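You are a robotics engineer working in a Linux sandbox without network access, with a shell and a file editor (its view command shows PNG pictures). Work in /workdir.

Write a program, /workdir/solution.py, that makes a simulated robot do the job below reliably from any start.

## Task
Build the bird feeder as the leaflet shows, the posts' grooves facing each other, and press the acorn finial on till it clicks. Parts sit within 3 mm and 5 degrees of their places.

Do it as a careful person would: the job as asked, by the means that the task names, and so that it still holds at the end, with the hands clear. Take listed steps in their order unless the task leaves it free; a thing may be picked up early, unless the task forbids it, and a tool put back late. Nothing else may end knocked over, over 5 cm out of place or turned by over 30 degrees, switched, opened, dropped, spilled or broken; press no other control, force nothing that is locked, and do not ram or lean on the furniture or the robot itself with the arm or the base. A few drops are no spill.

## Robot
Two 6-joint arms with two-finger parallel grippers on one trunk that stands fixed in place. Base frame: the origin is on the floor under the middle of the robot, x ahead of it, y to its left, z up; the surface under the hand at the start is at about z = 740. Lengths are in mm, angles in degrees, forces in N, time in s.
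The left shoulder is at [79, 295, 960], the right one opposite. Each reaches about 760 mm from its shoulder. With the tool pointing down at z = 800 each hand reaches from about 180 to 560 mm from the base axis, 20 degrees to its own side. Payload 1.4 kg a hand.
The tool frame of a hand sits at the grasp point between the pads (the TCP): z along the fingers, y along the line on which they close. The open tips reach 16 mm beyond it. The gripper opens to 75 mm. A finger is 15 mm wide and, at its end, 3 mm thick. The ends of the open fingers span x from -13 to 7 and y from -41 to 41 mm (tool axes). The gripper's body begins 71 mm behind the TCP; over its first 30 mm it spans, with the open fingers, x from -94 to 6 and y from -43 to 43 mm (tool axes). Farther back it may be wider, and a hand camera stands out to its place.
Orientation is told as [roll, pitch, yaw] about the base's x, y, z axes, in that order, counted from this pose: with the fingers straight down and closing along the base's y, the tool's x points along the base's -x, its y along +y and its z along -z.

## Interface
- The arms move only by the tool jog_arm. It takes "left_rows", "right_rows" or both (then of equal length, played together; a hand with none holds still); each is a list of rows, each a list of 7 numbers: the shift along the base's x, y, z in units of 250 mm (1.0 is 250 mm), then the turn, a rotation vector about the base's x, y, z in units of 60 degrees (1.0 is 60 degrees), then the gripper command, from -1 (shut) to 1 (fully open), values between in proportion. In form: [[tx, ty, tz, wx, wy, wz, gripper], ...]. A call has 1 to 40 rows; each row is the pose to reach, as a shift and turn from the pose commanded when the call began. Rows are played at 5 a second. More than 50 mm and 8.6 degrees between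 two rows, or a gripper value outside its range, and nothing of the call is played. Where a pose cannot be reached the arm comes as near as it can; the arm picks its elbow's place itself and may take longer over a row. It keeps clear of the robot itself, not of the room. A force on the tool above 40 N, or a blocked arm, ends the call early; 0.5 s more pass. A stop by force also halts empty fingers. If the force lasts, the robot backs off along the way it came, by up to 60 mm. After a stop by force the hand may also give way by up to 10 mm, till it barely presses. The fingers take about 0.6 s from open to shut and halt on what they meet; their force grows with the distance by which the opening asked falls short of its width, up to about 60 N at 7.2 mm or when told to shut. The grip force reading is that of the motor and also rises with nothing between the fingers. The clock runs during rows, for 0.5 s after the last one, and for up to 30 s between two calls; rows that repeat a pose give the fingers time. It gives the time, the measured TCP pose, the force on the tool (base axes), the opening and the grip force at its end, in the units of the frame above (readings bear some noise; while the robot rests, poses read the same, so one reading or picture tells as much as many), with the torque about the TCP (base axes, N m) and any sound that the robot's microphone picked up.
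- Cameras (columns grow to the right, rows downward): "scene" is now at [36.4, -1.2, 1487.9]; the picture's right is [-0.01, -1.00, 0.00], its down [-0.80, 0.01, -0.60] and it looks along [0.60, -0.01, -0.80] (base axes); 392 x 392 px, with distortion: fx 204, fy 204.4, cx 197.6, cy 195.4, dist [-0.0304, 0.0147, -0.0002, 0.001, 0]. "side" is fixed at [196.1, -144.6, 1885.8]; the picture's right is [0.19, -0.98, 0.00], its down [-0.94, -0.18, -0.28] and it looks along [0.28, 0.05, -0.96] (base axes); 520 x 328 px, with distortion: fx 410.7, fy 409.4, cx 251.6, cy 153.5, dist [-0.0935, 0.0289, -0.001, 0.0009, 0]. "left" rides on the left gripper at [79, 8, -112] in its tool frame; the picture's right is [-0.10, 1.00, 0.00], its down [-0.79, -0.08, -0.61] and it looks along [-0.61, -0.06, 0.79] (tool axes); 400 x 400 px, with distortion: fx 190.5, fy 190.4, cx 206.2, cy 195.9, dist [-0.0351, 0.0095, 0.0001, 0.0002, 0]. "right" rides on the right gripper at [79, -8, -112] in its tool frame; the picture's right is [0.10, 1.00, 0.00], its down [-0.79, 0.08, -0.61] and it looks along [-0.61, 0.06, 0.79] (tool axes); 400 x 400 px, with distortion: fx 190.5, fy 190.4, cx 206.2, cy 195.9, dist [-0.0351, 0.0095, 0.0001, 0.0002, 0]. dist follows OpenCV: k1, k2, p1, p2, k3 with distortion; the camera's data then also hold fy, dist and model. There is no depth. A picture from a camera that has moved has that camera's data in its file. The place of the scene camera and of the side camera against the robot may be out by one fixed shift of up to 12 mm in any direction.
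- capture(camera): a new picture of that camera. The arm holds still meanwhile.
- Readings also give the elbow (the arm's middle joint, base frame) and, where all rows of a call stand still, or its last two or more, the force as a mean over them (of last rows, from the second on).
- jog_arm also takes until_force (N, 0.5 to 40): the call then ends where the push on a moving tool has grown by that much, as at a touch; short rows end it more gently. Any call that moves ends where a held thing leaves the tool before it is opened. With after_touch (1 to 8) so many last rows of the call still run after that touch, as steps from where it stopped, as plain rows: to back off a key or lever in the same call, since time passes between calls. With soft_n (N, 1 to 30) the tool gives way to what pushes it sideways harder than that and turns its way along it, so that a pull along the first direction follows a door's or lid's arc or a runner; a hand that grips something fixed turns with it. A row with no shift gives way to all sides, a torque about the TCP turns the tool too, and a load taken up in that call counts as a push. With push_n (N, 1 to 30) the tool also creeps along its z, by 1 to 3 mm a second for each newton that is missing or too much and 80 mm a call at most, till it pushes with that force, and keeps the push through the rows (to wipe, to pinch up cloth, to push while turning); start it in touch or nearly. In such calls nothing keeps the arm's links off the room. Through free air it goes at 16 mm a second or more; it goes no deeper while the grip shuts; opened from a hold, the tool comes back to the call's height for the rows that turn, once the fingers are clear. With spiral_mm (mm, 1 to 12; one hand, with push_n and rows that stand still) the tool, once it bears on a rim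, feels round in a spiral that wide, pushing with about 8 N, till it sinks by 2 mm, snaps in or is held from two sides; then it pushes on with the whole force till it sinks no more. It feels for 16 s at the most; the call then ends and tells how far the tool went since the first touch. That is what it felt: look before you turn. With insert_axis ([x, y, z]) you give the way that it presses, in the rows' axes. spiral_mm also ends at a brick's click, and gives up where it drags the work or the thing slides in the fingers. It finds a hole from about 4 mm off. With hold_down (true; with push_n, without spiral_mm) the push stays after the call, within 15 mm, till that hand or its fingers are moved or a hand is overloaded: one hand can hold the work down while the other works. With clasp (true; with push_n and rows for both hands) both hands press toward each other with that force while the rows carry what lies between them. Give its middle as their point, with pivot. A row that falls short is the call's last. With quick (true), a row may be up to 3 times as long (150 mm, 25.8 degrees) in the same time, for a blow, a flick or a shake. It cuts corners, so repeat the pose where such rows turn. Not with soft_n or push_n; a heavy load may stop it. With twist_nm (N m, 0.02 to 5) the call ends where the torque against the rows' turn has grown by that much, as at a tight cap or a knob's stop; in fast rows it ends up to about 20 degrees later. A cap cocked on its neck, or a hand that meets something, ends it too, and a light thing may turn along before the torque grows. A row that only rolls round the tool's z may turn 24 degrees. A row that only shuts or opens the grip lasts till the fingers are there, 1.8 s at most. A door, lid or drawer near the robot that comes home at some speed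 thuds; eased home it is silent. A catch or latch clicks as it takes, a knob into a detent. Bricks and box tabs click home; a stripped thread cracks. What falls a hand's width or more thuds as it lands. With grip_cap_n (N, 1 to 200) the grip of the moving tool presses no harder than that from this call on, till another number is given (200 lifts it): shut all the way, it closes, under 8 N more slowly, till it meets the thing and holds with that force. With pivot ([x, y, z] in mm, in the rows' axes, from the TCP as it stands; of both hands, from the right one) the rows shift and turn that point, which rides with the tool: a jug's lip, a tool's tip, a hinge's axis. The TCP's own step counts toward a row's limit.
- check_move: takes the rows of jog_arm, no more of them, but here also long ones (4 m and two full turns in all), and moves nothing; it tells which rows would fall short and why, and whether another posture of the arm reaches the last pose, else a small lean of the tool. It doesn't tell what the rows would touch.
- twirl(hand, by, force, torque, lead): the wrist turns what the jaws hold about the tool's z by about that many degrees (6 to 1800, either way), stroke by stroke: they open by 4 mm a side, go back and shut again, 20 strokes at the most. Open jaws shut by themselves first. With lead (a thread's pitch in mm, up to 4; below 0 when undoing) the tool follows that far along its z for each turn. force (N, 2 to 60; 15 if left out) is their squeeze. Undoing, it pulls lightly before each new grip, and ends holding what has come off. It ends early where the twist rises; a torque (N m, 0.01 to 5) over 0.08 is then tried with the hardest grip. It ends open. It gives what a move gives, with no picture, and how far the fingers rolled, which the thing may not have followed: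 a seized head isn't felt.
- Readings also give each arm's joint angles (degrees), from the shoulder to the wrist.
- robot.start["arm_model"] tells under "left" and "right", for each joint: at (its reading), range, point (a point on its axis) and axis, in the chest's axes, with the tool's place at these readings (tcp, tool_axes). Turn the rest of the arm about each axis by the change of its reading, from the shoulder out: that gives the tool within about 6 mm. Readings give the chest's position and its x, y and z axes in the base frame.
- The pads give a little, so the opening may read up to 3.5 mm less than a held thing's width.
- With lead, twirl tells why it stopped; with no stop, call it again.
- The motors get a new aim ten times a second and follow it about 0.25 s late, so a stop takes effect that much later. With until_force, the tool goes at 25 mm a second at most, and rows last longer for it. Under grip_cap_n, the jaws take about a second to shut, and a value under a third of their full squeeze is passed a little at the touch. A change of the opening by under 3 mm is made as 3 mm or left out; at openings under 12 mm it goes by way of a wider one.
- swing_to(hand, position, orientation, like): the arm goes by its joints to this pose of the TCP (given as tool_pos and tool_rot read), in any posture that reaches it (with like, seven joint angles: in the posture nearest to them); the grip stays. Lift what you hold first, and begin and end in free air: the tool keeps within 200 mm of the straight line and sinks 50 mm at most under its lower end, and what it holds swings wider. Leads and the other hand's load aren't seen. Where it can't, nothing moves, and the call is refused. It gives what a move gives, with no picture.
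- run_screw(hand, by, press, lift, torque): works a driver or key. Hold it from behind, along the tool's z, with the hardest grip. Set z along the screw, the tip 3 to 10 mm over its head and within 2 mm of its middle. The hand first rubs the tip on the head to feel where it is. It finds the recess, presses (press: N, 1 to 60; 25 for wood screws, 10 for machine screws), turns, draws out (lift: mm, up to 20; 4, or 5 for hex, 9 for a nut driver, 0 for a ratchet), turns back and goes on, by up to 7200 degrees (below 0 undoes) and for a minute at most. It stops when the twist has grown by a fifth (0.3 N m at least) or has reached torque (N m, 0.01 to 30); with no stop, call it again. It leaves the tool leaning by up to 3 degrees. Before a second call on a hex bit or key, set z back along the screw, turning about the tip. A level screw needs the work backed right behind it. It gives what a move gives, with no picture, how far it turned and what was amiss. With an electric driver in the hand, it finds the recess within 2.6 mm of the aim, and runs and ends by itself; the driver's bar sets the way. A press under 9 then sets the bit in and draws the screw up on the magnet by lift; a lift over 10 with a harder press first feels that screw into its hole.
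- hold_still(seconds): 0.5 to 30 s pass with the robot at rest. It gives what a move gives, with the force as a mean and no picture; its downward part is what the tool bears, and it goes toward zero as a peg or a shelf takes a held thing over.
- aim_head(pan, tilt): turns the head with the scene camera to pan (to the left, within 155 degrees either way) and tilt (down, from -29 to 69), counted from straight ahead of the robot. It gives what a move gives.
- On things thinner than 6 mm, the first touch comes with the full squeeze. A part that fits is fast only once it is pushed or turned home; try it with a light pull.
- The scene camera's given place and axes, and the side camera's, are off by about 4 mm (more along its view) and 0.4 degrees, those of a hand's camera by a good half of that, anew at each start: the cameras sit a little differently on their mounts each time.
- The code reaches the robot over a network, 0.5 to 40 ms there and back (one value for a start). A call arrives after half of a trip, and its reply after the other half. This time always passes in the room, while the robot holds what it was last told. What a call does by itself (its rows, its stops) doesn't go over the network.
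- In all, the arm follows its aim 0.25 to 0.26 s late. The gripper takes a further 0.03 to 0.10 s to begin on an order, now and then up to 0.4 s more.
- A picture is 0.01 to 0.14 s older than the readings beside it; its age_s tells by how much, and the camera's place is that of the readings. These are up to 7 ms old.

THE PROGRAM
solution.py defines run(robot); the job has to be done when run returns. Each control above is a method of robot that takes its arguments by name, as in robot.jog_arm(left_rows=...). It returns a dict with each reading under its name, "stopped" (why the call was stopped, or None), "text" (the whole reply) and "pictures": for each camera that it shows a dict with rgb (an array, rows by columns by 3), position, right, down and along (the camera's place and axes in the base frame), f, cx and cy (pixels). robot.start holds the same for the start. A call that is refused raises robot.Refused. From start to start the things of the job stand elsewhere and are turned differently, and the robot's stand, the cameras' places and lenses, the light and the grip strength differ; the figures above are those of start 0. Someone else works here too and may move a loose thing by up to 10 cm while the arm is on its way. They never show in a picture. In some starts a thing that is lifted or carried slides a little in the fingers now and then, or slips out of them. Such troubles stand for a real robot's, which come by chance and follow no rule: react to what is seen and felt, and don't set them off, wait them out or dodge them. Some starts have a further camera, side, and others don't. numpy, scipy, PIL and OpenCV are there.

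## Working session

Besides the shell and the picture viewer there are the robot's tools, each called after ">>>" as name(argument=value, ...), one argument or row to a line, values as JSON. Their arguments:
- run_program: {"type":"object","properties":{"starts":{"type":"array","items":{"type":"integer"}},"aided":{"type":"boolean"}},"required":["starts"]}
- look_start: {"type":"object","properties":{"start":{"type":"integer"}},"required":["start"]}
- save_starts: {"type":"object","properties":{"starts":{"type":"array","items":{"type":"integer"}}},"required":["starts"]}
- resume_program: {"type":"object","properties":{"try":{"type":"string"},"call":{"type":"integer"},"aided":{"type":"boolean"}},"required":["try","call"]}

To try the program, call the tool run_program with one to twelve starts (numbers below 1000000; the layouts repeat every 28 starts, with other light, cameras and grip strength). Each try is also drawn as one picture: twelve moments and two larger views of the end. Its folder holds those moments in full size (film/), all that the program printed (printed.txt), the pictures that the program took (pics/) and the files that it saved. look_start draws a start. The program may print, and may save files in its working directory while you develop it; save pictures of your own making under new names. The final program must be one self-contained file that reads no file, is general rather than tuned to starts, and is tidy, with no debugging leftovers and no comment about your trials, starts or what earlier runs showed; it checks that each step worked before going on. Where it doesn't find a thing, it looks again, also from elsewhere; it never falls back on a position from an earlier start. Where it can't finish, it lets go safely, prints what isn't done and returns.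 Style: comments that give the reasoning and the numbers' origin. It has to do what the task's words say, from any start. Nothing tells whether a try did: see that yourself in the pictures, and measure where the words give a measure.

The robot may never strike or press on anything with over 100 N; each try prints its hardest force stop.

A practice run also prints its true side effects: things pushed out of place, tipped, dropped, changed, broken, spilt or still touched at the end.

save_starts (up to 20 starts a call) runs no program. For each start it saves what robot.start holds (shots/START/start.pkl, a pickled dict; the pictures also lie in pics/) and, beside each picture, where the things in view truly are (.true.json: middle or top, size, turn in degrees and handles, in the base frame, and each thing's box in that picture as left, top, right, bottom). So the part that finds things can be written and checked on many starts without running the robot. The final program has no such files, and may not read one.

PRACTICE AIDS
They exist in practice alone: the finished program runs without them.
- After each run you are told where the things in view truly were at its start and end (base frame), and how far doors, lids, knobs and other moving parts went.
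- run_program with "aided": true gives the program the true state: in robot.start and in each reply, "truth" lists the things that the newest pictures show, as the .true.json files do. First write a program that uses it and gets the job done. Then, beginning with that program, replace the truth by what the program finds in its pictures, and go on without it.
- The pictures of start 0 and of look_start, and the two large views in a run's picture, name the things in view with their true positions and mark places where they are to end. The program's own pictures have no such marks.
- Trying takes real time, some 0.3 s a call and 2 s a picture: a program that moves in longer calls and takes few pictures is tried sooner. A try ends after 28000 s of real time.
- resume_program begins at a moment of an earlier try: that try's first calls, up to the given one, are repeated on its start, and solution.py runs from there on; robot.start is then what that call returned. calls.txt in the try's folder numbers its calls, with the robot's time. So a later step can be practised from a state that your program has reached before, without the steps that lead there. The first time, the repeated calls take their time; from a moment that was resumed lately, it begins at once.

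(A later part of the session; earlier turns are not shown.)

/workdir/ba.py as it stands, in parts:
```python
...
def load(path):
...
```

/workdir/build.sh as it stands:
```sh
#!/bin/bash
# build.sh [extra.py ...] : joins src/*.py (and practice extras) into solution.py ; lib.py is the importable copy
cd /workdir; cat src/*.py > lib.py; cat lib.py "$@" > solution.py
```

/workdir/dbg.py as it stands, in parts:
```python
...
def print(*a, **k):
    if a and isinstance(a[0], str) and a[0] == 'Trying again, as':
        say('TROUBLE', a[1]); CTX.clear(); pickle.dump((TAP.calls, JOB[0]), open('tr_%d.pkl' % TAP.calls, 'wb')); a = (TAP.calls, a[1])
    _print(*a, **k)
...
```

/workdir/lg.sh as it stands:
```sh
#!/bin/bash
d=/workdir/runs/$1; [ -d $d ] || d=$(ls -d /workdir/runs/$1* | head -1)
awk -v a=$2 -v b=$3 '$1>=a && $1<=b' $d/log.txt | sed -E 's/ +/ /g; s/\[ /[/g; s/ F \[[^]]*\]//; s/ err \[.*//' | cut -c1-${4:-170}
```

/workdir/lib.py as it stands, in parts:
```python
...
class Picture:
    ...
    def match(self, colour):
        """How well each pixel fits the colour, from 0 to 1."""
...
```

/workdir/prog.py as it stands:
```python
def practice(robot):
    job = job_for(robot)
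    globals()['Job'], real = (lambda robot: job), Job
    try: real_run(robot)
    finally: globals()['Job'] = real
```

>>> run_program(
  starts=[153,164],
)

```text
start 153: the program ran to its end; ended at 569 s after 216 calls; force stops 0; side effects: none; picture: runs/038_start153/film.png
truly, at the start (base frame, mm): feeder base middle [420.0, 55.0, 758.0], turned -94.0 degrees; seed cone middle [431.0, -114.0, 758.0], turned 23.0 degrees; grooved post middle [502.0, 382.0, 813.0], turned -96.0 degrees; grooved post middle [495.0, 322.0, 813.0], turned -96.0 degrees; grooved post middle [489.0, 263.0, 813.0], turned -96.0 degrees; grooved post middle [483.0, 203.0, 813.0], turned -96.0 degrees; port wall middle [363.0, 380.0, 797.0], turned 2.0 degrees; window pane middle [366.0, 260.0, 797.0], turned 2.0 degrees; port wall middle [365.0, 320.0, 797.0], turned 2.0 degrees; window pane middle [368.0, 200.0, 797.0], turned 2.0 degrees; top frame middle [291.0, -259.0, 746.0], turned 157.0 degrees; feeder roof middle [605.0, -315.0, 787.0], turned 96.0 degrees; round cupola roof middle [216.0, -61.0, 749.0], turned 63.0 degrees; acorn finial middle [236.0, 138.0, 752.0], turned -99.0 degrees; panel rack middle [366.0, 290.0, 754.0], turned -88.0 degrees; post rack middle [492.0, 292.0, 753.0], turned -96.0 degrees
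truly, at the end (base frame, mm): feeder base middle [420.0, 55.0, 758.0], turned -94.0 degrees; seed cone middle [421.0, 55.0, 782.0], turned 114.0 degrees; grooved post middle [502.0, 382.0, 813.0], turned -96.0 degrees; grooved post middle [495.0, 322.0, 813.0], turned -96.0 degrees; grooved post middle [489.0, 263.0, 813.0], turned -96.0 degrees; grooved post middle [483.0, 203.0, 813.0], turned -96.0 degrees; port wall middle [363.0, 378.0, 797.0], turned 2.0 degrees; window pane middle [366.0, 260.0, 797.0], turned 2.0 degrees; port wall middle [365.0, 320.0, 797.0], turned 2.0 degrees; window pane middle [368.0, 200.0, 797.0], turned 2.0 degrees; top frame middle [291.0, -259.0, 746.0], turned 157.0 degrees; feeder roof middle [605.0, -315.0, 787.0], turned 96.0 degrees; round cupola roof middle [398.0, -495.0, 749.0], turned 19.0 degrees; acorn finial middle [255.0, 74.0, 752.0], turned -178.0 degrees; panel rack middle [366.0, 290.0, 754.0], turned -88.0 degrees; post rack middle [492.0, 292.0, 753.0], turned -96.0 degrees
25 dropped cupola on base [427.  39. 811.]
37    found [434.  36. 780.] on base tilt 16
37    aside True
56 the acorn is not where it was
71 dropped acorn on panel rack [384. 399. 813.]
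106    found [381. 508. 752.] on None tilt 88
106    aside True
135 dropped cone on base [409.  43. 816.]
146    found [402.  35. 788.] on base tilt 16
159 dropped cone on base [436.  33. 818.]
170    found [444.  34. 782.] on base tilt 1
183 dropped cone on base [429.  44. 814.]
193    found [444.  39. 788.] on base tilt 16
215 cone fitted
calls 216 pics 61 sim 569 real 317 cpu 51

start 164: the program ran to its end; ended at 550 s after 204 calls; force stops 0; side effects: none; picture: runs/038_start164/film.png
truly, at the start (base frame, mm): feeder base middle [446.0, -119.0, 758.0], turned -161.0 degrees; seed cone middle [624.0, -53.0, 758.0], turned 27.0 degrees; grooved post middle [552.0, 224.0, 813.0], turned -102.0 degrees; grooved post middle [539.0, 165.0, 813.0], turned -102.0 degrees; grooved post middle [527.0, 106.0, 813.0], turned -102.0 degrees; grooved post middle [514.0, 48.0, 813.0], turned -102.0 degrees; port wall middle [339.0, 292.0, 797.0], turned 10.0 degrees; window pane middle [360.0, 174.0, 797.0], turned 10.0 degrees; port wall middle [349.0, 233.0, 797.0], turned 10.0 degrees; window pane middle [370.0, 115.0, 797.0], turned 10.0 degrees; top frame middle [344.0, -513.0, 746.0], turned -21.0 degrees; feeder roof middle [637.0, -457.0, 787.0], turned 172.0 degrees; round cupola roof middle [459.0, -290.0, 749.0], turned 83.0 degrees; acorn finial middle [272.0, -222.0, 752.0], turned 112.0 degrees; panel rack middle [354.0, 203.0, 754.0], turned -80.0 degrees; post rack middle [533.0, 136.0, 753.0], turned -102.0 degrees
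truly, at the end (base frame, mm): feeder base middle [446.0, -119.0, 758.0], turned -161.0 degrees; seed cone middle [446.0, -119.0, 782.0], turned 157.0 degrees; grooved post middle [552.0, 224.0, 813.0], turned -102.0 degrees; grooved post middle [539.0, 165.0, 813.0], turned -102.0 degrees; grooved post middle [527.0, 106.0, 813.0], turned -102.0 degrees; grooved post middle [514.0, 48.0, 813.0], turned -102.0 degrees; port wall middle [339.0, 292.0, 797.0], turned 10.0 degrees; window pane middle [360.0, 174.0, 797.0], turned 10.0 degrees; port wall middle [349.0, 233.0, 797.0], turned 10.0 degrees; window pane middle [370.0, 115.0, 797.0], turned 10.0 degrees; top frame middle [344.0, -513.0, 746.0], turned -21.0 degrees; feeder roof middle [637.0, -457.0, 787.0], turned 172.0 degrees; round cupola roof middle [311.0, -330.0, 749.0], turned 2.0 degrees; acorn finial middle [832.0, 111.0, 752.0], turned 82.0 degrees; panel rack middle [354.0, 203.0, 754.0], turned -80.0 degrees
17 the cupola is not where it was
31 dropped cupola on base [ 443. -131.  806.]
40    found [ 442. -133.  779.] on base tilt 14
40    aside True
61 the acorn is not where it was
81 the acorn is not where it was
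no carry for acorn panel rack
105 the acorn is not where it was
97    aside False
125 dropped cone on base [ 447. -116.  814.]
134    found [ 439. -123.  789.] on base tilt 19
146 dropped cone on base [ 463. -105.  815.]
163    found [ 471. -103.  790.] on base tilt 22
175 dropped cone on base [ 453. -118.  815.]
184    found [ 463. -129.  789.] on base tilt 19
203 cone fitted
calls 204 pics 63 sim 550 real 328 cpu 75
```

```bash
cd /workdir && ./lg.sh 038_start164 10 18 150 | grep -v "pic "; echo ...; ./lg.sh 038_start164 55 110 150 | grep -v "pic " | head -90
```

```text
 11 31.9 travel l [387.5 -19.6 933.7] q [-43.3 24.8 87.2 38.7 -9.4 -14.1]
 12 31.9 TINTS [('wall', 10, 0.1, array([355., 242.])), ('wall', 9, 0.07, array([344., 300.])), ('pane', 12, -0.15, array([376., 123.])), ('pane', 9, 
 12 31.9 CHECKPOINT 00
 12 31.9 PICK cupola right tilt 10 [467.4 -281.4 749. ]
 13 37.7 travel l [209.3 513.9 1011.6] q [54.7 6.7 90.8 82.6 0. 0.5]
 14 42.6 travel r [438. -294.9 845.5] q [-6.2 18.1 117.3 24.6 22. 37.9]
 15 42.6 confirm cupola True 249/0.95/0.74/1 
 16 45.4 travel r [456.8 -281.3 801.9] q [0.8 37.2 96.4 38.2 0.7 -4. ]
 17 45.4 confirm cupola False 278/0.01/0.00/0 
 17 45.4 TROUBLE the cupola is not where it was
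 17 45.4 RECOVER cupola 0
 18 47.9 line r miss [0.1 -0.3 1.5] 
 18 47.9 RELOCATE cupola
...
 55 129.6 line r miss [1. 0.1 -0.1] rel [0. 0. 0.] [0. 0. 0.] gap 74.4 
 56 129.6 confirm cupola True 277/0.95/0.66/0 rel [-0.4 -0.4 0. ] [0. 0. -0.2] gap 74.4 doubt [1.1, 1.3, 0.0, 0.0, 0.0, 1.2]
 56 129.6 SEATED rel [-0.4 -0.4 0. ] [0. 0. -0.2] gap 74.4
 56 129.6 PICK acorn left tilt 53 [276.1 -203.8 751.5]
 57 133.2 travel r [212.9 -503.2 1008.9] q [-54.4 6.7 90.6 82.6 -0.3 -0.7]
 60 143.9 travel l [294. -177. 847.5] q [-60.3 67.9 28.6 76. -30.9 -76.8]
 61 143.9 confirm acorn False 102/0.48/0.84/1 
 61 143.9 TROUBLE the acorn is not where it was
 61 143.9 RECOVER acorn 0
 61 143.9 RELOCATE acorn
 63 151.9 travel l [216.3 513.3 1010.4] q [54.7 6.8 90.7 82.5 -0.3 0.3]
 64 151.9 find acorn True [276.6 -206.4 751.5] -67
 65 156.0 travel r [286. -202.4 837.2] q [20.6 0.7 137.3 36.4 -12.3 -63.9]
 66 156.0 find acorn True [279.5 -211.7 751.5] 112
 66 156.0 PICK acorn left tilt 93 [279.5 -211.7 751.5]
 67 160.7 travel r [214.3 -502.8 1008.5] q [-54.2 6.8 90.6 82.7 -0.2 -0.6]
 69 169.2 travel l [285.8 -179.5 846.9] q [-61.9 53.9 56.3 51.3 -26.9 -53.2]
 70 169.2 confirm acorn True 136/0.83/1.00/4 
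 72 176.2 travel l [280.1 -211.7 804.1] q [-60.9 69.9 36.7 67.7 -11.1 113.8]
 73 176.2 confirm acorn True 117/1.00/1.00/4 
 74 177.7 line l miss [0.8 -2.1 3.5] 
 75 178.8 line l miss [-0. -0.8 0.6] 
 76 178.8 confirm acorn True 132/0.92/1.00/1 
 77 180.4 line l miss [-0.9 -0.1 0.3] 
 78 181.9 grip 0 gap 36.3 
 79 183.6 line l miss [0.7 -1.2 2.7] 
 81 198.3 !! stopped in row 26 (left hand): the held thing left the tool; the commanded pose is now the measured one ['heard: thud', 'stopped in row 2
 81 198.3 TROUBLE the acorn is not where it was
 81 198.3 RECOVER acorn 0
 82 199.8 grip 55.65792240227635 gap 55.8 
 83 204.3 travel l [234.1 208. 946.2] q [-38.9 -33.3 136.4 52.1 15.9 36.4]
 84 204.3 find acorn False [428.2 282.2 994. ] -179
 85 210.1 travel l [209.4 517.5 1005.1] q [54.7 7.3 90.3 82.6 0.1 0.3]
 86 217.2 travel r [387. 11.9 855.8] q [27.1 29.9 109.3 14.5 56.4 53.8]
 87 217.2 find acorn False [428.2 282.2 994. ] -179
 88 224.8 travel r [215.4 -503. 1008.6] q [-54.1 6.9 90.6 82.6 -0.1 -0.8]
 89 232.6 travel l [352.5 204.9 906.5] q [-26.3 13.9 104.6 60.8 -2.3 -52.6]
 90 232.6 find acorn False [428.2 282.2 994. ] -179
 91 240.0 travel l [209.5 515.8 1006. ] q [54.4 6.6 91. 82.4 0.2 0.4]
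 92 247.3 travel r [387.4 11.2 856.8] q [27. 29.7 109.4 14.6 56.4 53.7]
 93 247.3 find acorn False [428.2 282.2 994. ] -179
 93 247.3 RECOVER lies_on acorn panel rack False [428.2 282.2 994. ] tilt 81
 93 247.3 RELOCATE acorn
 94 254.9 travel r [215.1 -503.3 1009.4] q [-54.2 7.1 90.3 82.9 -0. -0.7]
 95 254.9 find acorn False [428.2 282.2 994. ] -179
 95 254.9 find acorn True [754. 273.7 751.5] 42
 96 260.4 travel l [713.6 279.6 826.7] q [0.1 66.2 44. 24.6 -15.9 -13.5]
 97 260.4 find acorn True [746.2 287.1 751.5] -121
 97 260.4 PICK acorn left tilt 100 [746.2 287.1 751.5]
 98 263.3 travel l [707.9 295.5 780.9] q [1.6 64.3 61.4 4.6 -15.6 -10.6]
 99 263.3 confirm acorn True 111/0.59/0.91/19 
 100 265.1 line l miss [1. -0.4 0.5] 
 101 265.1 confirm acorn True 121/0.60/0.90/21 
 102 266.7 line l miss [0.5 -0.3 0.1] 
 103 268.2 grip 0 gap 0.0 
 104 269.8 grip 56.116794359801645 gap 55.8 
 105 272.1 line l miss [2. -0.6 4.9] 
 105 272.1 TROUBLE the acorn is not where it was
 105 272.1 RECOVER acorn 0
 106 274.0 line l miss [1.6 0. 2.6] 
 106 274.0 RELOCATE acorn
 107 278.9 travel l [209.3 516.2 1006.5] q [54.6 6.7 90.7 82.5 -0.2 0.8]
 108 278.9 find acorn False [747.7 287. 751.4] -117
 108 278.9 find acorn False [747.7 287. 751.4] -117
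 109 283.2 travel l [619.6 384. 898.1] q [15.1 47.5 60.8 40.5 -37.5 -44.4]
 110 283.2 find acorn True [827.1 129.1 751.5] -1
```

```bash
cd /workdir && ./build.sh dbg.py prog.py
```

```text
(no output)
```

>>> run_program(
  starts=[168,169,170,171,172,173,174,175,176,177,178,179],
)

```text
start 168: the program ran to its end; ended at 857 s after 406 calls; force stops 0; side effects: none; picture: runs/039_start168/film.png
truly, at the start (base frame, mm): feeder base middle [483.0, -33.0, 758.0], turned -1.0 degrees; seed cone middle [563.0, -239.0, 758.0], turned -150.0 degrees; grooved post middle [652.0, 326.0, 813.0], turned -88.0 degrees; grooved post middle [654.0, 266.0, 813.0], turned -88.0 degrees; grooved post middle [656.0, 206.0, 813.0], turned -88.0 degrees; grooved post middle [658.0, 146.0, 813.0], turned -88.0 degrees; port wall middle [366.0, 320.0, 797.0], turned 5.0 degrees; window pane middle [377.0, 200.0, 797.0], turned 5.0 degrees; port wall middle [372.0, 260.0, 797.0], turned 5.0 degrees; window pane middle [383.0, 141.0, 797.0], turned 5.0 degrees; top frame middle [487.0, -485.0, 746.0], turned -113.0 degrees; feeder roof middle [709.0, -407.0, 787.0], turned 60.0 degrees; round cupola roof middle [419.0, -267.0, 749.0], turned -95.0 degrees; acorn finial middle [623.0, -171.0, 752.0], turned -22.0 degrees; panel rack middle [374.0, 230.0, 754.0], turned -85.0 degrees; post rack middle [655.0, 236.0, 753.0], turned -88.0 degrees
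truly, at the end (base frame, mm): feeder base middle [444.0, -35.0, 758.0], turned 11.0 degrees; seed cone middle [445.0, -35.0, 782.0], turned -101.0 degrees; grooved post middle [385.0, 5.0, 811.0], turned -78.0 degrees; grooved post middle [404.0, -94.0, 811.0], turned 11.0 degrees; grooved post middle [483.0, 24.0, 811.0], turned -169.0 degrees; grooved post middle [503.0, -74.0, 811.0], turned 101.0 degrees; port wall middle [434.0, 15.0, 813.0], turned 11.0 degrees; window pane middle [395.0, -45.0, 813.0], turned -79.0 degrees; port wall middle [453.0, -84.0, 813.0], turned 11.0 degrees; window pane middle [494.0, -26.0, 813.0], turned -79.0 degrees; top frame middle [443.0, -35.0, 870.0], turned -79.0 degrees; feeder roof middle [443.0, -34.0, 915.0], turned 101.0 degrees; round cupola roof middle [443.0, -34.0, 943.0], turned -67.0 degrees; acorn finial middle [443.0, -34.0, 970.0], turned -151.0 degrees; panel rack middle [374.0, 230.0, 754.0], turned -85.0 degrees
186 the left arm cannot reach
The feeder is built, and the acorn has clicked.
calls 406 pics 110 sim 857 real 1069 cpu 76

start 169: the program ran to its end; ended at 689 s after 339 calls; force stops 0; side effects: none; picture: runs/039_start169/film.png
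truly, at the start (base frame, mm): feeder base middle [420.0, -60.0, 758.0], turned -1.0 degrees; seed cone middle [570.0, 86.0, 758.0], turned -31.0 degrees; grooved post middle [475.0, 438.0, 813.0], turned -76.0 degrees; grooved post middle [490.0, 380.0, 813.0], turned -76.0 degrees; grooved post middle [504.0, 322.0, 813.0], turned -76.0 degrees; grooved post middle [519.0, 264.0, 813.0], turned -76.0 degrees; port wall middle [356.0, 350.0, 797.0], turned -4.0 degrees; window pane middle [348.0, 230.0, 797.0], turned -4.0 degrees; port wall middle [352.0, 290.0, 797.0], turned -4.0 degrees; window pane middle [343.0, 170.0, 797.0], turned -4.0 degrees; top frame middle [400.0, -289.0, 746.0], turned 5.0 degrees; feeder roof middle [678.0, -262.0, 787.0], turned 72.0 degrees; round cupola roof middle [613.0, -86.0, 749.0], turned 11.0 degrees; acorn finial middle [620.0, 3.0, 752.0], turned -60.0 degrees; panel rack middle [350.0, 260.0, 754.0], turned -94.0 degrees; post rack middle [497.0, 351.0, 753.0], turned -76.0 degrees
truly, at the end (base frame, mm): feeder base middle [420.0, -60.0, 758.0], turned -1.0 degrees; seed cone middle [420.0, -60.0, 782.0], turned -53.0 degrees; grooved post middle [371.0, -9.0, 811.0], turned -92.0 degrees; grooved post middle [369.0, -110.0, 811.0], turned -1.0 degrees; grooved post middle [471.0, -11.0, 811.0], turned -180.0 degrees; grooved post middle [469.0, -111.0, 811.0], turned 89.0 degrees; port wall middle [470.0, -62.0, 813.0], turned -91.0 degrees; window pane middle [421.0, -10.0, 813.0], turned -1.0 degrees; port wall middle [370.0, -60.0, 813.0], turned -91.0 degrees; window pane middle [419.0, -111.0, 813.0], turned -1.0 degrees; top frame middle [421.0, -61.0, 870.0], turned -1.0 degrees; feeder roof middle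 [421.0, -60.0, 915.0], turned 89.0 degrees; round cupola roof middle [421.0, -61.0, 943.0], turned 53.0 degrees; acorn finial middle [421.0, -60.0, 970.0], turned -166.0 degrees; panel rack middle [350.0, 260.0, 754.0], turned -94.0 degrees; post rack middle [497.0, 351.0, 753.0], turned -76.0 degrees
The feeder is built, and the acorn has clicked.
calls 339 pics 95 sim 689 real 878 cpu 52

start 170: the program ran to its end; ended at 717 s after 323 calls; force stops 0; side effects: none; picture: runs/039_start170/film.png
truly, at the start (base frame, mm): feeder base middle [376.0, -16.0, 758.0], turned 116.0 degrees; seed cone middle [516.0, -189.0, 758.0], turned 18.0 degrees; grooved post middle [437.0, 346.0, 813.0], turned -81.0 degrees; grooved post middle [446.0, 287.0, 813.0], turned -81.0 degrees; grooved post middle [455.0, 227.0, 813.0], turned -81.0 degrees; grooved post middle [464.0, 168.0, 813.0], turned -81.0 degrees; port wall middle [311.0, 357.0, 797.0], turned -17.0 degrees; window pane middle [276.0, 242.0, 797.0], turned -17.0 degrees; port wall middle [293.0, 299.0, 797.0], turned -17.0 degrees; window pane middle [259.0, 184.0, 797.0], turned -17.0 degrees; top frame middle [326.0, -362.0, 746.0], turned 77.0 degrees; feeder roof middle [539.0, -450.0, 787.0], turned -101.0 degrees; round cupola roof middle [403.0, -232.0, 749.0], turned 15.0 degrees; acorn finial middle [527.0, 27.0, 752.0], turned -88.0 degrees; panel rack middle [285.0, 270.0, 754.0], turned -107.0 degrees; post rack middle [451.0, 257.0, 753.0], turned -81.0 degrees
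truly, at the end (base frame, mm): feeder base middle [376.0, -16.0, 758.0], turned 116.0 degrees; seed cone middle [376.0, -16.0, 782.0], turned 33.0 degrees; grooved post middle [309.0, 7.0, 811.0], turned -63.0 degrees; grooved post middle [399.0, 52.0, 811.0], turned -154.0 degrees; grooved post middle [444.0, -38.0, 811.0], turned 116.0 degrees; grooved post middle [354.0, -83.0, 811.0], turned 26.0 degrees; port wall middle [399.0, -60.0, 813.0], turned 27.0 degrees; window pane middle [332.0, -37.0, 813.0], turned -64.0 degrees; port wall middle [355.0, 29.0, 813.0], turned -154.0 degrees; window pane middle [421.0, 7.0, 813.0], turned -64.0 degrees; top frame middle [376.0, -16.0, 870.0], turned -154.0 degrees; feeder roof middle [377.0, -16.0, 915.0], turned -64.0 degrees; round cupola roof middle [376.0, -16.0, 943.0], turned 61.0 degrees; acorn finial middle [377.0, -16.0, 970.0], turned -170.0 degrees; panel rack middle [285.0, 270.0, 754.0], turned -107.0 degrees; post rack middle [450.0, 257.0, 753.0], turned -81.0 degrees
227 the roof is not where it was
The feeder is built, and the acorn has clicked.
calls 323 pics 89 sim 717 real 913 cpu 55

start 171: the program ran to its end; ended at 760 s after 363 calls; force stops 0; side effects: none; picture: runs/039_start171/film.png
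truly, at the start (base frame, mm): feeder base middle [519.0, -35.0, 758.0], turned 179.0 degrees; seed cone middle [340.0, -59.0, 758.0], turned 132.0 degrees; grooved post middle [628.0, 308.0, 813.0], turned -111.0 degrees; grooved post middle [606.0, 252.0, 813.0], turned -111.0 degrees; grooved post middle [584.0, 196.0, 813.0], turned -111.0 degrees; grooved post middle [562.0, 140.0, 813.0], turned -111.0 degrees; port wall middle [447.0, 315.0, 797.0], turned -5.0 degrees; window pane middle [437.0, 195.0, 797.0], turned -5.0 degrees; port wall middle [442.0, 255.0, 797.0], turned -5.0 degrees; window pane middle [432.0, 136.0, 797.0], turned -5.0 degrees; top frame middle [345.0, -336.0, 746.0], turned 95.0 degrees; feeder roof middle [542.0, -489.0, 787.0], turned -9.0 degrees; round cupola roof middle [531.0, -223.0, 749.0], turned -140.0 degrees; acorn finial middle [469.0, -356.0, 752.0], turned -177.0 degrees; panel rack middle [440.0, 225.0, 754.0], turned -95.0 degrees
truly, at the end (base frame, mm): feeder base middle [481.0, -36.0, 758.0], turned -169.0 degrees; seed cone middle [482.0, -36.0, 782.0], turned 136.0 degrees; grooved post middle [423.0, 3.0, 811.0], turned -78.0 degrees; grooved post middle [442.0, -95.0, 811.0], turned 11.0 degrees; grooved post middle [521.0, 23.0, 811.0], turned -169.0 degrees; grooved post middle [540.0, -76.0, 811.0], turned 102.0 degrees; port wall middle [472.0, 13.0, 813.0], turned 10.0 degrees; window pane middle [531.0, -26.0, 813.0], turned -79.0 degrees; port wall middle [492.0, -85.0, 813.0], turned 11.0 degrees; window pane middle [433.0, -45.0, 813.0], turned -79.0 degrees; top frame middle [481.0, -36.0, 870.0], turned 101.0 degrees; feeder roof middle [481.0, -36.0, 915.0], turned 11.0 degrees; round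 cupola roof middle [480.0, -36.0, 943.0], turned -104.0 degrees; acorn finial middle [481.0, -36.0, 970.0], turned -153.0 degrees; panel rack middle [440.0, 225.0, 754.0], turned -95.0 degrees
The feeder is built, and the acorn has clicked.
calls 363 pics 100 sim 760 real 954 cpu 63

start 172: the program ran to its end; ended at 754 s after 361 calls; force stops 0; side effects: none; picture: runs/039_start172/film.png
truly, at the start (base frame, mm): feeder base middle [446.0, -40.0, 758.0], turned -1.0 degrees; seed cone middle [628.0, -173.0, 758.0], turned -121.0 degrees; grooved post middle [606.0, 275.0, 813.0], turned -78.0 degrees; grooved post middle [619.0, 216.0, 813.0], turned -78.0 degrees; grooved post middle [631.0, 158.0, 813.0], turned -78.0 degrees; grooved post middle [643.0, 99.0, 813.0], turned -78.0 degrees; port wall middle [376.0, 327.0, 797.0], turned -10.0 degrees; window pane middle [355.0, 208.0, 797.0], turned -10.0 degrees; port wall middle [365.0, 267.0, 797.0], turned -10.0 degrees; window pane middle [345.0, 149.0, 797.0], turned -10.0 degrees; top frame middle [459.0, -355.0, 746.0], turned -112.0 degrees; feeder roof middle [716.0, -363.0, 787.0], turned -126.0 degrees; round cupola roof middle [361.0, -196.0, 749.0], turned -124.0 degrees; acorn finial middle [592.0, -41.0, 752.0], turned -1.0 degrees; panel rack middle [360.0, 238.0, 754.0], turned -100.0 degrees; post rack middle [625.0, 187.0, 753.0], turned -78.0 degrees
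truly, at the end (base frame, mm): feeder base middle [447.0, -40.0, 758.0], turned -1.0 degrees; seed cone middle [447.0, -40.0, 782.0], turned -103.0 degrees; grooved post middle [496.0, -91.0, 811.0], turned 88.0 degrees; grooved post middle [498.0, 9.0, 811.0], turned 179.0 degrees; grooved post middle [395.0, -89.0, 811.0], turned -1.0 degrees; grooved post middle [397.0, 11.0, 811.0], turned -92.0 degrees; window pane middle [447.0, 10.0, 813.0], turned -1.0 degrees; port wall middle [396.0, -38.0, 813.0], turned -91.0 degrees; window pane middle [445.0, -89.0, 813.0], turned -1.0 degrees; top frame middle [447.0, -40.0, 870.0], turned -91.0 degrees; feeder roof middle [446.0, -39.0, 915.0], turned -91.0 degrees; round cupola roof middle [446.0, -39.0, 943.0], turned -164.0 degrees; acorn finial middle [446.0, -39.0, 970.0], turned 127.0 degrees; panel rack middle [360.0, 238.0, 754.0], turned -100.0 degrees
346 the acorn does not go home
The feeder is built, and the acorn has clicked.
calls 361 pics 96 sim 754 real 984 cpu 60

start 173: the program ran to its end; ended at 753 s after 365 calls; force stops 0; side effects: none; picture: runs/039_start173/film.png
truly, at the start (base frame, mm): feeder base middle [409.0, -7.0, 758.0], turned -152.0 degrees; seed cone middle [509.0, -185.0, 758.0], turned 19.0 degrees; grooved post middle [634.0, 345.0, 813.0], turned -87.0 degrees; grooved post middle [638.0, 286.0, 813.0], turned -87.0 degrees; grooved post middle [641.0, 226.0, 813.0], turned -87.0 degrees; grooved post middle [645.0, 166.0, 813.0], turned -87.0 degrees; port wall middle [466.0, 406.0, 797.0], turned -4.0 degrees; window pane middle [457.0, 286.0, 797.0], turned -4.0 degrees; port wall middle [461.0, 346.0, 797.0], turned -4.0 degrees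; window pane middle [453.0, 226.0, 797.0], turned -4.0 degrees; top frame middle [347.0, -341.0, 746.0], turned 179.0 degrees; feeder roof middle [562.0, -425.0, 787.0], turned -88.0 degrees; round cupola roof middle [604.0, -55.0, 749.0], turned -92.0 degrees; acorn finial middle [566.0, -274.0, 752.0], turned 94.0 degrees; panel rack middle [459.0, 316.0, 754.0], turned -94.0 degrees; post rack middle [640.0, 256.0, 753.0], turned -87.0 degrees
truly, at the end (base frame, mm): feeder base middle [409.0, -7.0, 758.0], turned -152.0 degrees; seed cone middle [409.0, -7.0, 782.0], turned 43.0 degrees; grooved post middle [342.0, 14.0, 811.0], turned -60.0 degrees; grooved post middle [430.0, 61.0, 811.0], turned -151.0 degrees; grooved post middle [389.0, -75.0, 811.0], turned 26.0 degrees; grooved post middle [477.0, -27.0, 811.0], turned 117.0 degrees; port wall middle [434.0, -51.0, 813.0], turned 29.0 degrees; window pane middle [365.0, -30.0, 813.0], turned -62.0 degrees; port wall middle [386.0, 38.0, 813.0], turned 28.0 degrees; window pane middle [453.0, 18.0, 813.0], turned -62.0 degrees; top frame middle [409.0, -6.0, 870.0], turned -152.0 degrees; feeder roof middle [410.0, -6.0, 915.0], turned -62.0 degrees; round cupola roof middle [409.0, -7.0, 943.0], turned -69.0 degrees; acorn finial middle [410.0, -6.0, 970.0], turned -155.0 degrees; panel rack middle [459.0, 316.0, 754.0], turned -94.0 degrees
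316 the right arm cannot reach
The feeder is built, and the acorn has clicked.
calls 365 pics 102 sim 753 real 940 cpu 61

start 174: the program ran to its end; ended at 720 s after 341 calls; force stops 0; side effects: none; picture: runs/039_start174/film.png
truly, at the start (base frame, mm): feeder base middle [345.0, -49.0, 758.0], turned 93.0 degrees; seed cone middle [448.0, -204.0, 758.0], turned 166.0 degrees; grooved post middle [612.0, 251.0, 813.0], turned -96.0 degrees; grooved post middle [606.0, 192.0, 813.0], turned -96.0 degrees; grooved post middle [599.0, 132.0, 813.0], turned -96.0 degrees; grooved post middle [593.0, 73.0, 813.0], turned -96.0 degrees; port wall middle [421.0, 299.0, 797.0], turned -26.0 degrees; window pane middle [368.0, 191.0, 797.0], turned -26.0 degrees; port wall middle [394.0, 245.0, 797.0], turned -26.0 degrees; window pane middle [342.0, 137.0, 797.0], turned -26.0 degrees; top frame middle [357.0, -432.0, 746.0], turned 73.0 degrees; feeder roof middle [545.0, -372.0, 787.0], turned 171.0 degrees; round cupola roof middle [328.0, -282.0, 749.0], turned -79.0 degrees; acorn finial middle [526.0, -240.0, 752.0], turned -66.0 degrees; panel rack middle [381.0, 218.0, 754.0], turned -116.0 degrees; post rack middle [603.0, 162.0, 753.0], turned -96.0 degrees
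truly, at the end (base frame, mm): feeder base middle [345.0, -49.0, 758.0], turned 93.0 degrees; seed cone middle [344.0, -49.0, 782.0], turned -170.0 degrees; grooved post middle [293.0, -1.0, 811.0], turned -87.0 degrees; grooved post middle [298.0, -101.0, 811.0], turned 2.0 degrees; grooved post middle [393.0, 4.0, 811.0], turned -177.0 degrees; grooved post middle [398.0, -96.0, 811.0], turned 93.0 degrees; port wall middle [347.0, -98.0, 813.0], turned 3.0 degrees; window pane middle [396.0, -46.0, 813.0], turned -87.0 degrees; port wall middle [342.0, 1.0, 813.0], turned 3.0 degrees; window pane middle [296.0, -51.0, 813.0], turned -87.0 degrees; top frame middle [344.0, -48.0, 870.0], turned 93.0 degrees; feeder roof middle [344.0, -48.0, 915.0], turned -177.0 degrees; round cupola roof middle [344.0, -49.0, 943.0], turned 42.0 degrees; acorn finial middle [344.0, -48.0, 970.0], turned -133.0 degrees; panel rack middle [381.0, 218.0, 754.0], turned -116.0 degrees
285 the cupola is not where it was
The feeder is built, and the acorn has clicked.
calls 341 pics 98 sim 720 real 905 cpu 58

start 175: the program ran to its end; ended at 675 s after 319 calls; force stops 0; side effects: none; picture: runs/039_start175/film.png
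truly, at the start (base frame, mm): feeder base middle [455.0, -34.0, 758.0], turned 90.0 degrees; seed cone middle [276.0, -154.0, 758.0], turned -120.0 degrees; grooved post middle [504.0, 402.0, 813.0], turned -72.0 degrees; grooved post middle [523.0, 345.0, 813.0], turned -72.0 degrees; grooved post middle [542.0, 288.0, 813.0], turned -72.0 degrees; grooved post middle [560.0, 231.0, 813.0], turned -72.0 degrees; port wall middle [349.0, 340.0, 797.0], turned 0.0 degrees; window pane middle [349.0, 220.0, 797.0], turned 0.0 degrees; port wall middle [349.0, 280.0, 797.0], turned 0.0 degrees; window pane middle [350.0, 160.0, 797.0], turned 0.0 degrees; top frame middle [307.0, -392.0, 746.0], turned 65.0 degrees; feeder roof middle [523.0, -449.0, 787.0], turned -107.0 degrees; round cupola roof middle [516.0, -296.0, 749.0], turned -120.0 degrees; acorn finial middle [292.0, 61.0, 752.0], turned -137.0 degrees; panel rack middle [349.0, 250.0, 754.0], turned -90.0 degrees; post rack middle [532.0, 316.0, 753.0], turned -72.0 degrees
truly, at the end (base frame, mm): feeder base middle [455.0, -34.0, 758.0], turned 90.0 degrees; seed cone middle [454.0, -34.0, 782.0], turned -80.0 degrees; grooved post middle [405.0, 16.0, 811.0], turned -91.0 degrees; grooved post middle [505.0, 15.0, 811.0], turned 180.0 degrees; grooved post middle [504.0, -85.0, 811.0], turned 90.0 degrees; grooved post middle [404.0, -84.0, 811.0], turned 0.0 degrees; port wall middle [405.0, -35.0, 813.0], turned -91.0 degrees; window pane middle [454.0, 16.0, 813.0], turned -1.0 degrees; port wall middle [505.0, -35.0, 813.0], turned -91.0 degrees; window pane middle [453.0, -85.0, 813.0], turned -1.0 degrees; top frame middle [454.0, -34.0, 870.0], turned 179.0 degrees; feeder roof middle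 [454.0, -34.0, 915.0], turned -92.0 degrees; round cupola roof middle [454.0, -35.0, 943.0], turned -84.0 degrees; acorn finial middle [454.0, -34.0, 970.0], turned 149.0 degrees; panel rack middle [349.0, 250.0, 754.0], turned -90.0 degrees
The feeder is built, and the acorn has clicked.
calls 319 pics 88 sim 675 real 844 cpu 51

start 176: the program ran to its end; ended at 953 s after 456 calls; force stops 0; side effects: none; picture: runs/039_start176/film.png
truly, at the start (base frame, mm): feeder base middle [513.0, -50.0, 758.0], turned 105.0 degrees; seed cone middle [335.0, -71.0, 758.0], turned -100.0 degrees; grooved post middle [635.0, 320.0, 813.0], turned -111.0 degrees; grooved post middle [613.0, 265.0, 813.0], turned -111.0 degrees; grooved post middle [591.0, 209.0, 813.0], turned -111.0 degrees; grooved post middle [569.0, 153.0, 813.0], turned -111.0 degrees; port wall middle [376.0, 294.0, 797.0], turned -1.0 degrees; window pane middle [374.0, 174.0, 797.0], turned -1.0 degrees; port wall middle [375.0, 234.0, 797.0], turned -1.0 degrees; window pane middle [373.0, 114.0, 797.0], turned -1.0 degrees; top frame middle [435.0, -374.0, 746.0], turned 178.0 degrees; feeder roof middle [735.0, -408.0, 787.0], turned 33.0 degrees; round cupola roof middle [335.0, -222.0, 749.0], turned -47.0 degrees; acorn finial middle [562.0, -284.0, 752.0], turned -170.0 degrees; panel rack middle [374.0, 204.0, 754.0], turned -91.0 degrees
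truly, at the end (base frame, mm): feeder base middle [494.0, -49.0, 758.0], turned 118.0 degrees; seed cone middle [495.0, -49.0, 782.0], turned -106.0 degrees; grooved post middle [427.0, -28.0, 811.0], turned -62.0 degrees; grooved post middle [515.0, 18.0, 811.0], turned -152.0 degrees; grooved post middle [473.0, -117.0, 811.0], turned 28.0 degrees; grooved post middle [562.0, -70.0, 811.0], turned 118.0 degrees; port wall middle [472.0, -5.0, 813.0], turned 27.0 degrees; window pane middle [538.0, -26.0, 813.0], turned -62.0 degrees; port wall middle [518.0, -93.0, 813.0], turned 28.0 degrees; window pane middle [450.0, -72.0, 813.0], turned -62.0 degrees; top frame middle [495.0, -49.0, 870.0], turned -152.0 degrees; feeder roof middle [496.0, -49.0, 915.0], turned 28.0 degrees; round cupola roof middle [496.0, -49.0, 943.0], turned -88.0 degrees; acorn finial middle [496.0, -49.0, 970.0], turned -134.0 degrees; panel rack middle [374.0, 204.0, 754.0], turned -91.0 degrees
420 the acorn does not go in
The feeder is built, and the acorn has clicked.
calls 456 pics 121 sim 953 real 1256 cpu 83

start 177: the program ran to its end; ended at 752 s after 351 calls; force stops 0; side effects: none; picture: runs/039_start177/film.png
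truly, at the start (base frame, mm): feeder base middle [401.0, -53.0, 758.0], turned -88.0 degrees; seed cone middle [567.0, -18.0, 758.0], turned -105.0 degrees; grooved post middle [581.0, 261.0, 813.0], turned -81.0 degrees; grooved post middle [590.0, 202.0, 813.0], turned -81.0 degrees; grooved post middle [599.0, 143.0, 813.0], turned -81.0 degrees; grooved post middle [608.0, 83.0, 813.0], turned -81.0 degrees; port wall middle [354.0, 278.0, 797.0], turned 21.0 degrees; window pane middle [397.0, 166.0, 797.0], turned 21.0 degrees; port wall middle [376.0, 222.0, 797.0], turned 21.0 degrees; window pane middle [419.0, 110.0, 797.0], turned 21.0 degrees; top frame middle [353.0, -439.0, 746.0], turned -118.0 degrees; feeder roof middle [561.0, -367.0, 787.0], turned 170.0 degrees; round cupola roof middle [515.0, -199.0, 749.0], turned 162.0 degrees; acorn finial middle [330.0, -211.0, 752.0], turned -142.0 degrees; panel rack middle [386.0, 194.0, 754.0], turned -69.0 degrees; post rack middle [595.0, 172.0, 753.0], turned -81.0 degrees
truly, at the end (base frame, mm): feeder base middle [401.0, -53.0, 758.0], turned -88.0 degrees; seed cone middle [401.0, -54.0, 782.0], turned -79.0 degrees; grooved post middle [450.0, -1.0, 811.0], turned -178.0 degrees; grooved post middle [453.0, -102.0, 811.0], turned 92.0 degrees; grooved post middle [353.0, -105.0, 811.0], turned 2.0 degrees; grooved post middle [350.0, -4.0, 811.0], turned -88.0 degrees; port wall middle [404.0, -103.0, 813.0], turned 1.0 degrees; window pane middle [352.0, -54.0, 813.0], turned -88.0 degrees; port wall middle [401.0, -3.0, 813.0], turned 1.0 degrees; window pane middle [452.0, -51.0, 813.0], turned 92.0 degrees; top frame middle [402.0, -53.0, 870.0], turned -88.0 degrees; feeder roof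 middle [402.0, -52.0, 915.0], turned -178.0 degrees; round cupola roof middle [402.0, -53.0, 943.0], turned -179.0 degrees; acorn finial middle [402.0, -52.0, 970.0], turned -133.0 degrees
The feeder is built, and the acorn has clicked.
calls 351 pics 99 sim 752 real 945 cpu 66

start 178: the program ran to its end; ended at 7 s after 11 calls; force stops 0; side effects: none; picture: runs/039_start178/film.png
truly, at the start (base frame, mm): feeder base middle [318.0, 13.0, 758.0], turned -9.0 degrees; seed cone middle [512.0, -6.0, 758.0], turned -140.0 degrees; grooved post middle [559.0, 373.0, 813.0], turned -115.0 degrees; grooved post middle [533.0, 318.0, 813.0], turned -115.0 degrees; grooved post middle [508.0, 264.0, 813.0], turned -115.0 degrees; grooved post middle [482.0, 210.0, 813.0], turned -115.0 degrees; port wall middle [254.0, 350.0, 797.0], turned 17.0 degrees; window pane middle [290.0, 236.0, 797.0], turned 17.0 degrees; port wall middle [272.0, 293.0, 797.0], turned 17.0 degrees; window pane middle [308.0, 178.0, 797.0], turned 17.0 degrees; top frame middle [309.0, -399.0, 746.0], turned 4.0 degrees; feeder roof middle [537.0, -385.0, 787.0], turned 40.0 degrees; round cupola roof middle [581.0, -114.0, 749.0], turned -35.0 degrees; acorn finial middle [422.0, -134.0, 752.0], turned -150.0 degrees; panel rack middle [281.0, 264.0, 754.0], turned -73.0 degrees; post rack middle [520.0, 291.0, 753.0], turned -115.0 degrees
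truly, at the end (base frame, mm): feeder base middle [318.0, 13.0, 758.0], turned -9.0 degrees; seed cone middle [512.0, -6.0, 758.0], turned -140.0 degrees; grooved post middle [559.0, 373.0, 813.0], turned -115.0 degrees; grooved post middle [533.0, 318.0, 813.0], turned -115.0 degrees; grooved post middle [508.0, 264.0, 813.0], turned -115.0 degrees; grooved post middle [482.0, 210.0, 813.0], turned -115.0 degrees; port wall middle [254.0, 350.0, 797.0], turned 17.0 degrees; window pane middle [290.0, 236.0, 797.0], turned 17.0 degrees; port wall middle [272.0, 293.0, 797.0], turned 17.0 degrees; window pane middle [308.0, 178.0, 797.0], turned 17.0 degrees; top frame middle [309.0, -399.0, 746.0], turned 4.0 degrees; feeder roof middle [537.0, -385.0, 787.0], turned 40.0 degrees; round cupola roof middle [581.0, -114.0, 749.0], turned -35.0 degrees; acorn finial middle [422.0, -134.0, 752.0], turned -150.0 degrees; panel rack middle [281.0, 264.0, 754.0], turned -73.0 degrees; post rack middle [520.0, 291.0, 753.0], turned -115.0 degrees
3 the table is not to be seen
4 the table is not to be seen
5 the table is not to be seen
6 the table is not to be seen
7 the table is not to be seen
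8 the table is not to be seen
9 the table is not to be seen
10 the table is not to be seen
11 the table is not to be seen
Giving up, as the table is not to be seen. Not done: cone, post, post, post, post, wall, wall, pane, pane, frame, roof, cupola, acorn, the acorn's click
calls 11 pics 9 sim 6 real 6 cpu 0

start 179: the program ran to its end; ended at 836 s after 405 calls; force stops 0; side effects: none; picture: runs/039_start179/film.png
truly, at the start (base frame, mm): feeder base middle [417.0, 92.0, 758.0], turned 0.0 degrees; seed cone middle [595.0, -173.0, 758.0], turned 104.0 degrees; grooved post middle [558.0, 335.0, 813.0], turned -86.0 degrees; grooved post middle [562.0, 275.0, 813.0], turned -86.0 degrees; grooved post middle [566.0, 216.0, 813.0], turned -86.0 degrees; grooved post middle [570.0, 156.0, 813.0], turned -86.0 degrees; port wall middle [378.0, 411.0, 797.0], turned 5.0 degrees; window pane middle [388.0, 291.0, 797.0], turned 5.0 degrees; port wall middle [383.0, 351.0, 797.0], turned 5.0 degrees; window pane middle [392.0, 232.0, 797.0], turned 5.0 degrees; top frame middle [403.0, -225.0, 746.0], turned -178.0 degrees; feeder roof middle [598.0, -394.0, 787.0], turned -112.0 degrees; round cupola roof middle [632.0, -50.0, 749.0], turned -117.0 degrees; acorn finial middle [348.0, -82.0, 752.0], turned -138.0 degrees; panel rack middle [385.0, 321.0, 754.0], turned -85.0 degrees; post rack middle [564.0, 245.0, 753.0], turned -86.0 degrees
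truly, at the end (base frame, mm): feeder base middle [417.0, 92.0, 758.0], turned 0.0 degrees; seed cone middle [417.0, 92.0, 782.0], turned 147.0 degrees; grooved post middle [367.0, 142.0, 811.0], turned -90.0 degrees; grooved post middle [367.0, 42.0, 811.0], turned 0.0 degrees; grooved post middle [468.0, 42.0, 811.0], turned 90.0 degrees; grooved post middle [468.0, 142.0, 811.0], turned 180.0 degrees; port wall middle [468.0, 93.0, 813.0], turned -90.0 degrees; window pane middle [418.0, 143.0, 813.0], turned 0.0 degrees; port wall middle [367.0, 93.0, 813.0], turned -90.0 degrees; window pane middle [418.0, 43.0, 813.0], turned 0.0 degrees; top frame middle [418.0, 93.0, 870.0], turned -90.0 degrees; feeder roof middle [418.0, 94.0, 915.0], turned 0.0 degrees; round cupola roof middle [419.0, 94.0, 943.0], turned -85.0 degrees; acorn finial middle [418.0, 94.0, 970.0], turned -113.0 degrees; panel rack middle [385.0, 321.0, 754.0], turned -85.0 degrees
263 the base is not where it was
357 the cupola does not go in
The feeder is built, and the acorn has clicked.
calls 405 pics 110 sim 836 real 1179 cpu 72
```

```bash
cd /workdir && ls runs/039_start178 runs/039_start178/pics | head -30; python3 - <<'EOF'
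import pickle, numpy as np, cv2, glob
from lib import *
S = pickle.load(open('runs/039_start178/shots.pkl','rb'))
p = S[0][1][1]; P = Picture(p); print(P.grey)
ims=[]
for r in ('178','177','179'):
    p = pickle.load(open('runs/039_start%s/shots.pkl'%r,'rb'))[0][1][1]
    rgb=np.asarray(p['rgb']); ims.append(rgb[...,::-1]); P=Picture(p); print(r, P.grey, (P.match('table')>0.5).mean())
cv2.imwrite('v/a.png', np.hstack(ims))
EOF
```

```text
runs/039_start178:
calls.pkl
calls.txt
film
film.png
log.txt
moves.pkl
pics
printed.txt
shots.pkl
solution.py
tr_10.pkl
tr_11.pkl
tr_3.pkl
tr_4.pkl
tr_5.pkl
tr_6.pkl
tr_7.pkl
tr_8.pkl
tr_9.pkl

runs/039_start178/pics:
000_left.json
000_left.png
000_right.json
000_right.png
000_scene.json
000_scene.png
000_side.json
000_side.png
None
178 None 0.00646865889212828
177 [-0.00276125 -0.03875414] 0.16390956892961267
179 [-0.03626313  0.02083216] 0.1691027176176593
```

View /workdir/v/a.png

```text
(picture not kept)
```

```bash
cd /workdir && ls shots | tr '\n' ' '; echo; ls runs/*/pics/000_scene.png 2>/dev/null | wc -l; ls shots/0 shots/0/pics 2>/dev/null | tr '\n' ' '; grep -n "grey" src/*.py | cut -c1-150; df -h /workdir | tail -1
```

```text
0 1 10 11 12 13 14 15 16 17 18 19 2 20 21 22 23 24 25 26 27 3 4 5 6 7 8 9 
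22
shots/0: pics start.pkl  shots/0/pics: 000_left.json 000_left.png 000_left.true.json 000_right.json 000_right.png 000_right.true.json 000_scene.json 000_scene.png 000_scene.true.json 000_side.json 000_side.png 000_side.true.json src/30_picture.py:5:# The materials' colours, sampled from pictures, as (log red/green, log blue/green) from neutral grey.
src/30_picture.py:6:# Shade and blur move a colour toward grey, so each is a ray: its usual value, the weakest and
src/30_picture.py:26:    def __init__(self, shot, grey=None):
src/30_picture.py:42:        if blue.mean() > (0.01 if grey is None else 0.2):
src/30_picture.py:43:            grey = np.median(chroma[blue], 0) - COLOURS["table"][0]
src/30_picture.py:44:        self.grey = grey
src/30_picture.py:45:        self.chroma = (chroma - (0 if grey is None else grey)).astype(np.float32)
src/50_arm.py:142:        self.load = self.grip = self.grey = None
src/60_scene.py:50:        self.head_grey = self.head_reported = None
src/60_scene.py:122:            picture = Picture(shot, arm.grey)
src/60_scene.py:123:            arm.grey = picture.grey
src/60_scene.py:125:        picture = Picture(shot, self.head_grey)
src/60_scene.py:129:        self.head_grey, self.head_reported = picture.grey, picture.reported
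/dev/vda        252G  4.3G   77G   6% /
```

>>> save_starts(
  starts=[178,1001,1002,1003,1004,1005,1006,1007,1008,1009,1010,1011,1012,1013,1014,1015,1016,1017,1018,1019],
)

```text
shots/178: start.pkl, pics/000_scene.true.json, pics/000_right.true.json, pics/000_left.true.json, pics/000_side.true.json
shots/1001: start.pkl, pics/000_scene.true.json, pics/000_right.true.json, pics/000_left.true.json, pics/000_side.true.json
shots/1002: start.pkl, pics/000_scene.true.json, pics/000_right.true.json, pics/000_left.true.json, pics/000_side.true.json
shots/1003: start.pkl, pics/000_scene.true.json, pics/000_right.true.json, pics/000_left.true.json, pics/000_side.true.json
shots/1004: start.pkl, pics/000_scene.true.json, pics/000_right.true.json, pics/000_left.true.json, pics/000_side.true.json
shots/1005: start.pkl, pics/000_scene.true.json, pics/000_right.true.json, pics/000_left.true.json, pics/000_side.true.json
shots/1006: start.pkl, pics/000_scene.true.json, pics/000_right.true.json, pics/000_left.true.json, pics/000_side.true.json
shots/1007: start.pkl, pics/000_scene.true.json, pics/000_right.true.json, pics/000_left.true.json, pics/000_side.true.json
shots/1008: start.pkl, pics/000_scene.true.json, pics/000_right.true.json, pics/000_left.true.json, pics/000_side.true.json
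shots/1009: start.pkl, pics/000_scene.true.json, pics/000_right.true.json, pics/000_left.true.json, pics/000_side.true.json
shots/1010: start.pkl, pics/000_scene.true.json, pics/000_right.true.json, pics/000_left.true.json, pics/000_side.true.json
shots/1011: start.pkl, pics/000_scene.true.json, pics/000_right.true.json, pics/000_left.true.json, pics/000_side.true.json
shots/1012: start.pkl, pics/000_scene.true.json, pics/000_right.true.json, pics/000_left.true.json, pics/000_side.true.json
shots/1013: start.pkl, pics/000_scene.true.json, pics/000_right.true.json, pics/000_left.true.json, pics/000_side.true.json
shots/1014: start.pkl, pics/000_scene.true.json, pics/000_right.true.json, pics/000_left.true.json, pics/000_side.true.json
shots/1015: start.pkl, pics/000_scene.true.json, pics/000_right.true.json, pics/000_left.true.json, pics/000_side.true.json
shots/1016: start.pkl, pics/000_scene.true.json, pics/000_right.true.json, pics/000_left.true.json, pics/000_side.true.json
shots/1017: start.pkl, pics/000_scene.true.json, pics/000_right.true.json, pics/000_left.true.json, pics/000_side.true.json
shots/1018: start.pkl, pics/000_scene.true.json, pics/000_right.true.json, pics/000_left.true.json, pics/000_side.true.json
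shots/1019: start.pkl, pics/000_scene.true.json, pics/000_right.true.json, pics/000_left.true.json, pics/000_side.true.json
```

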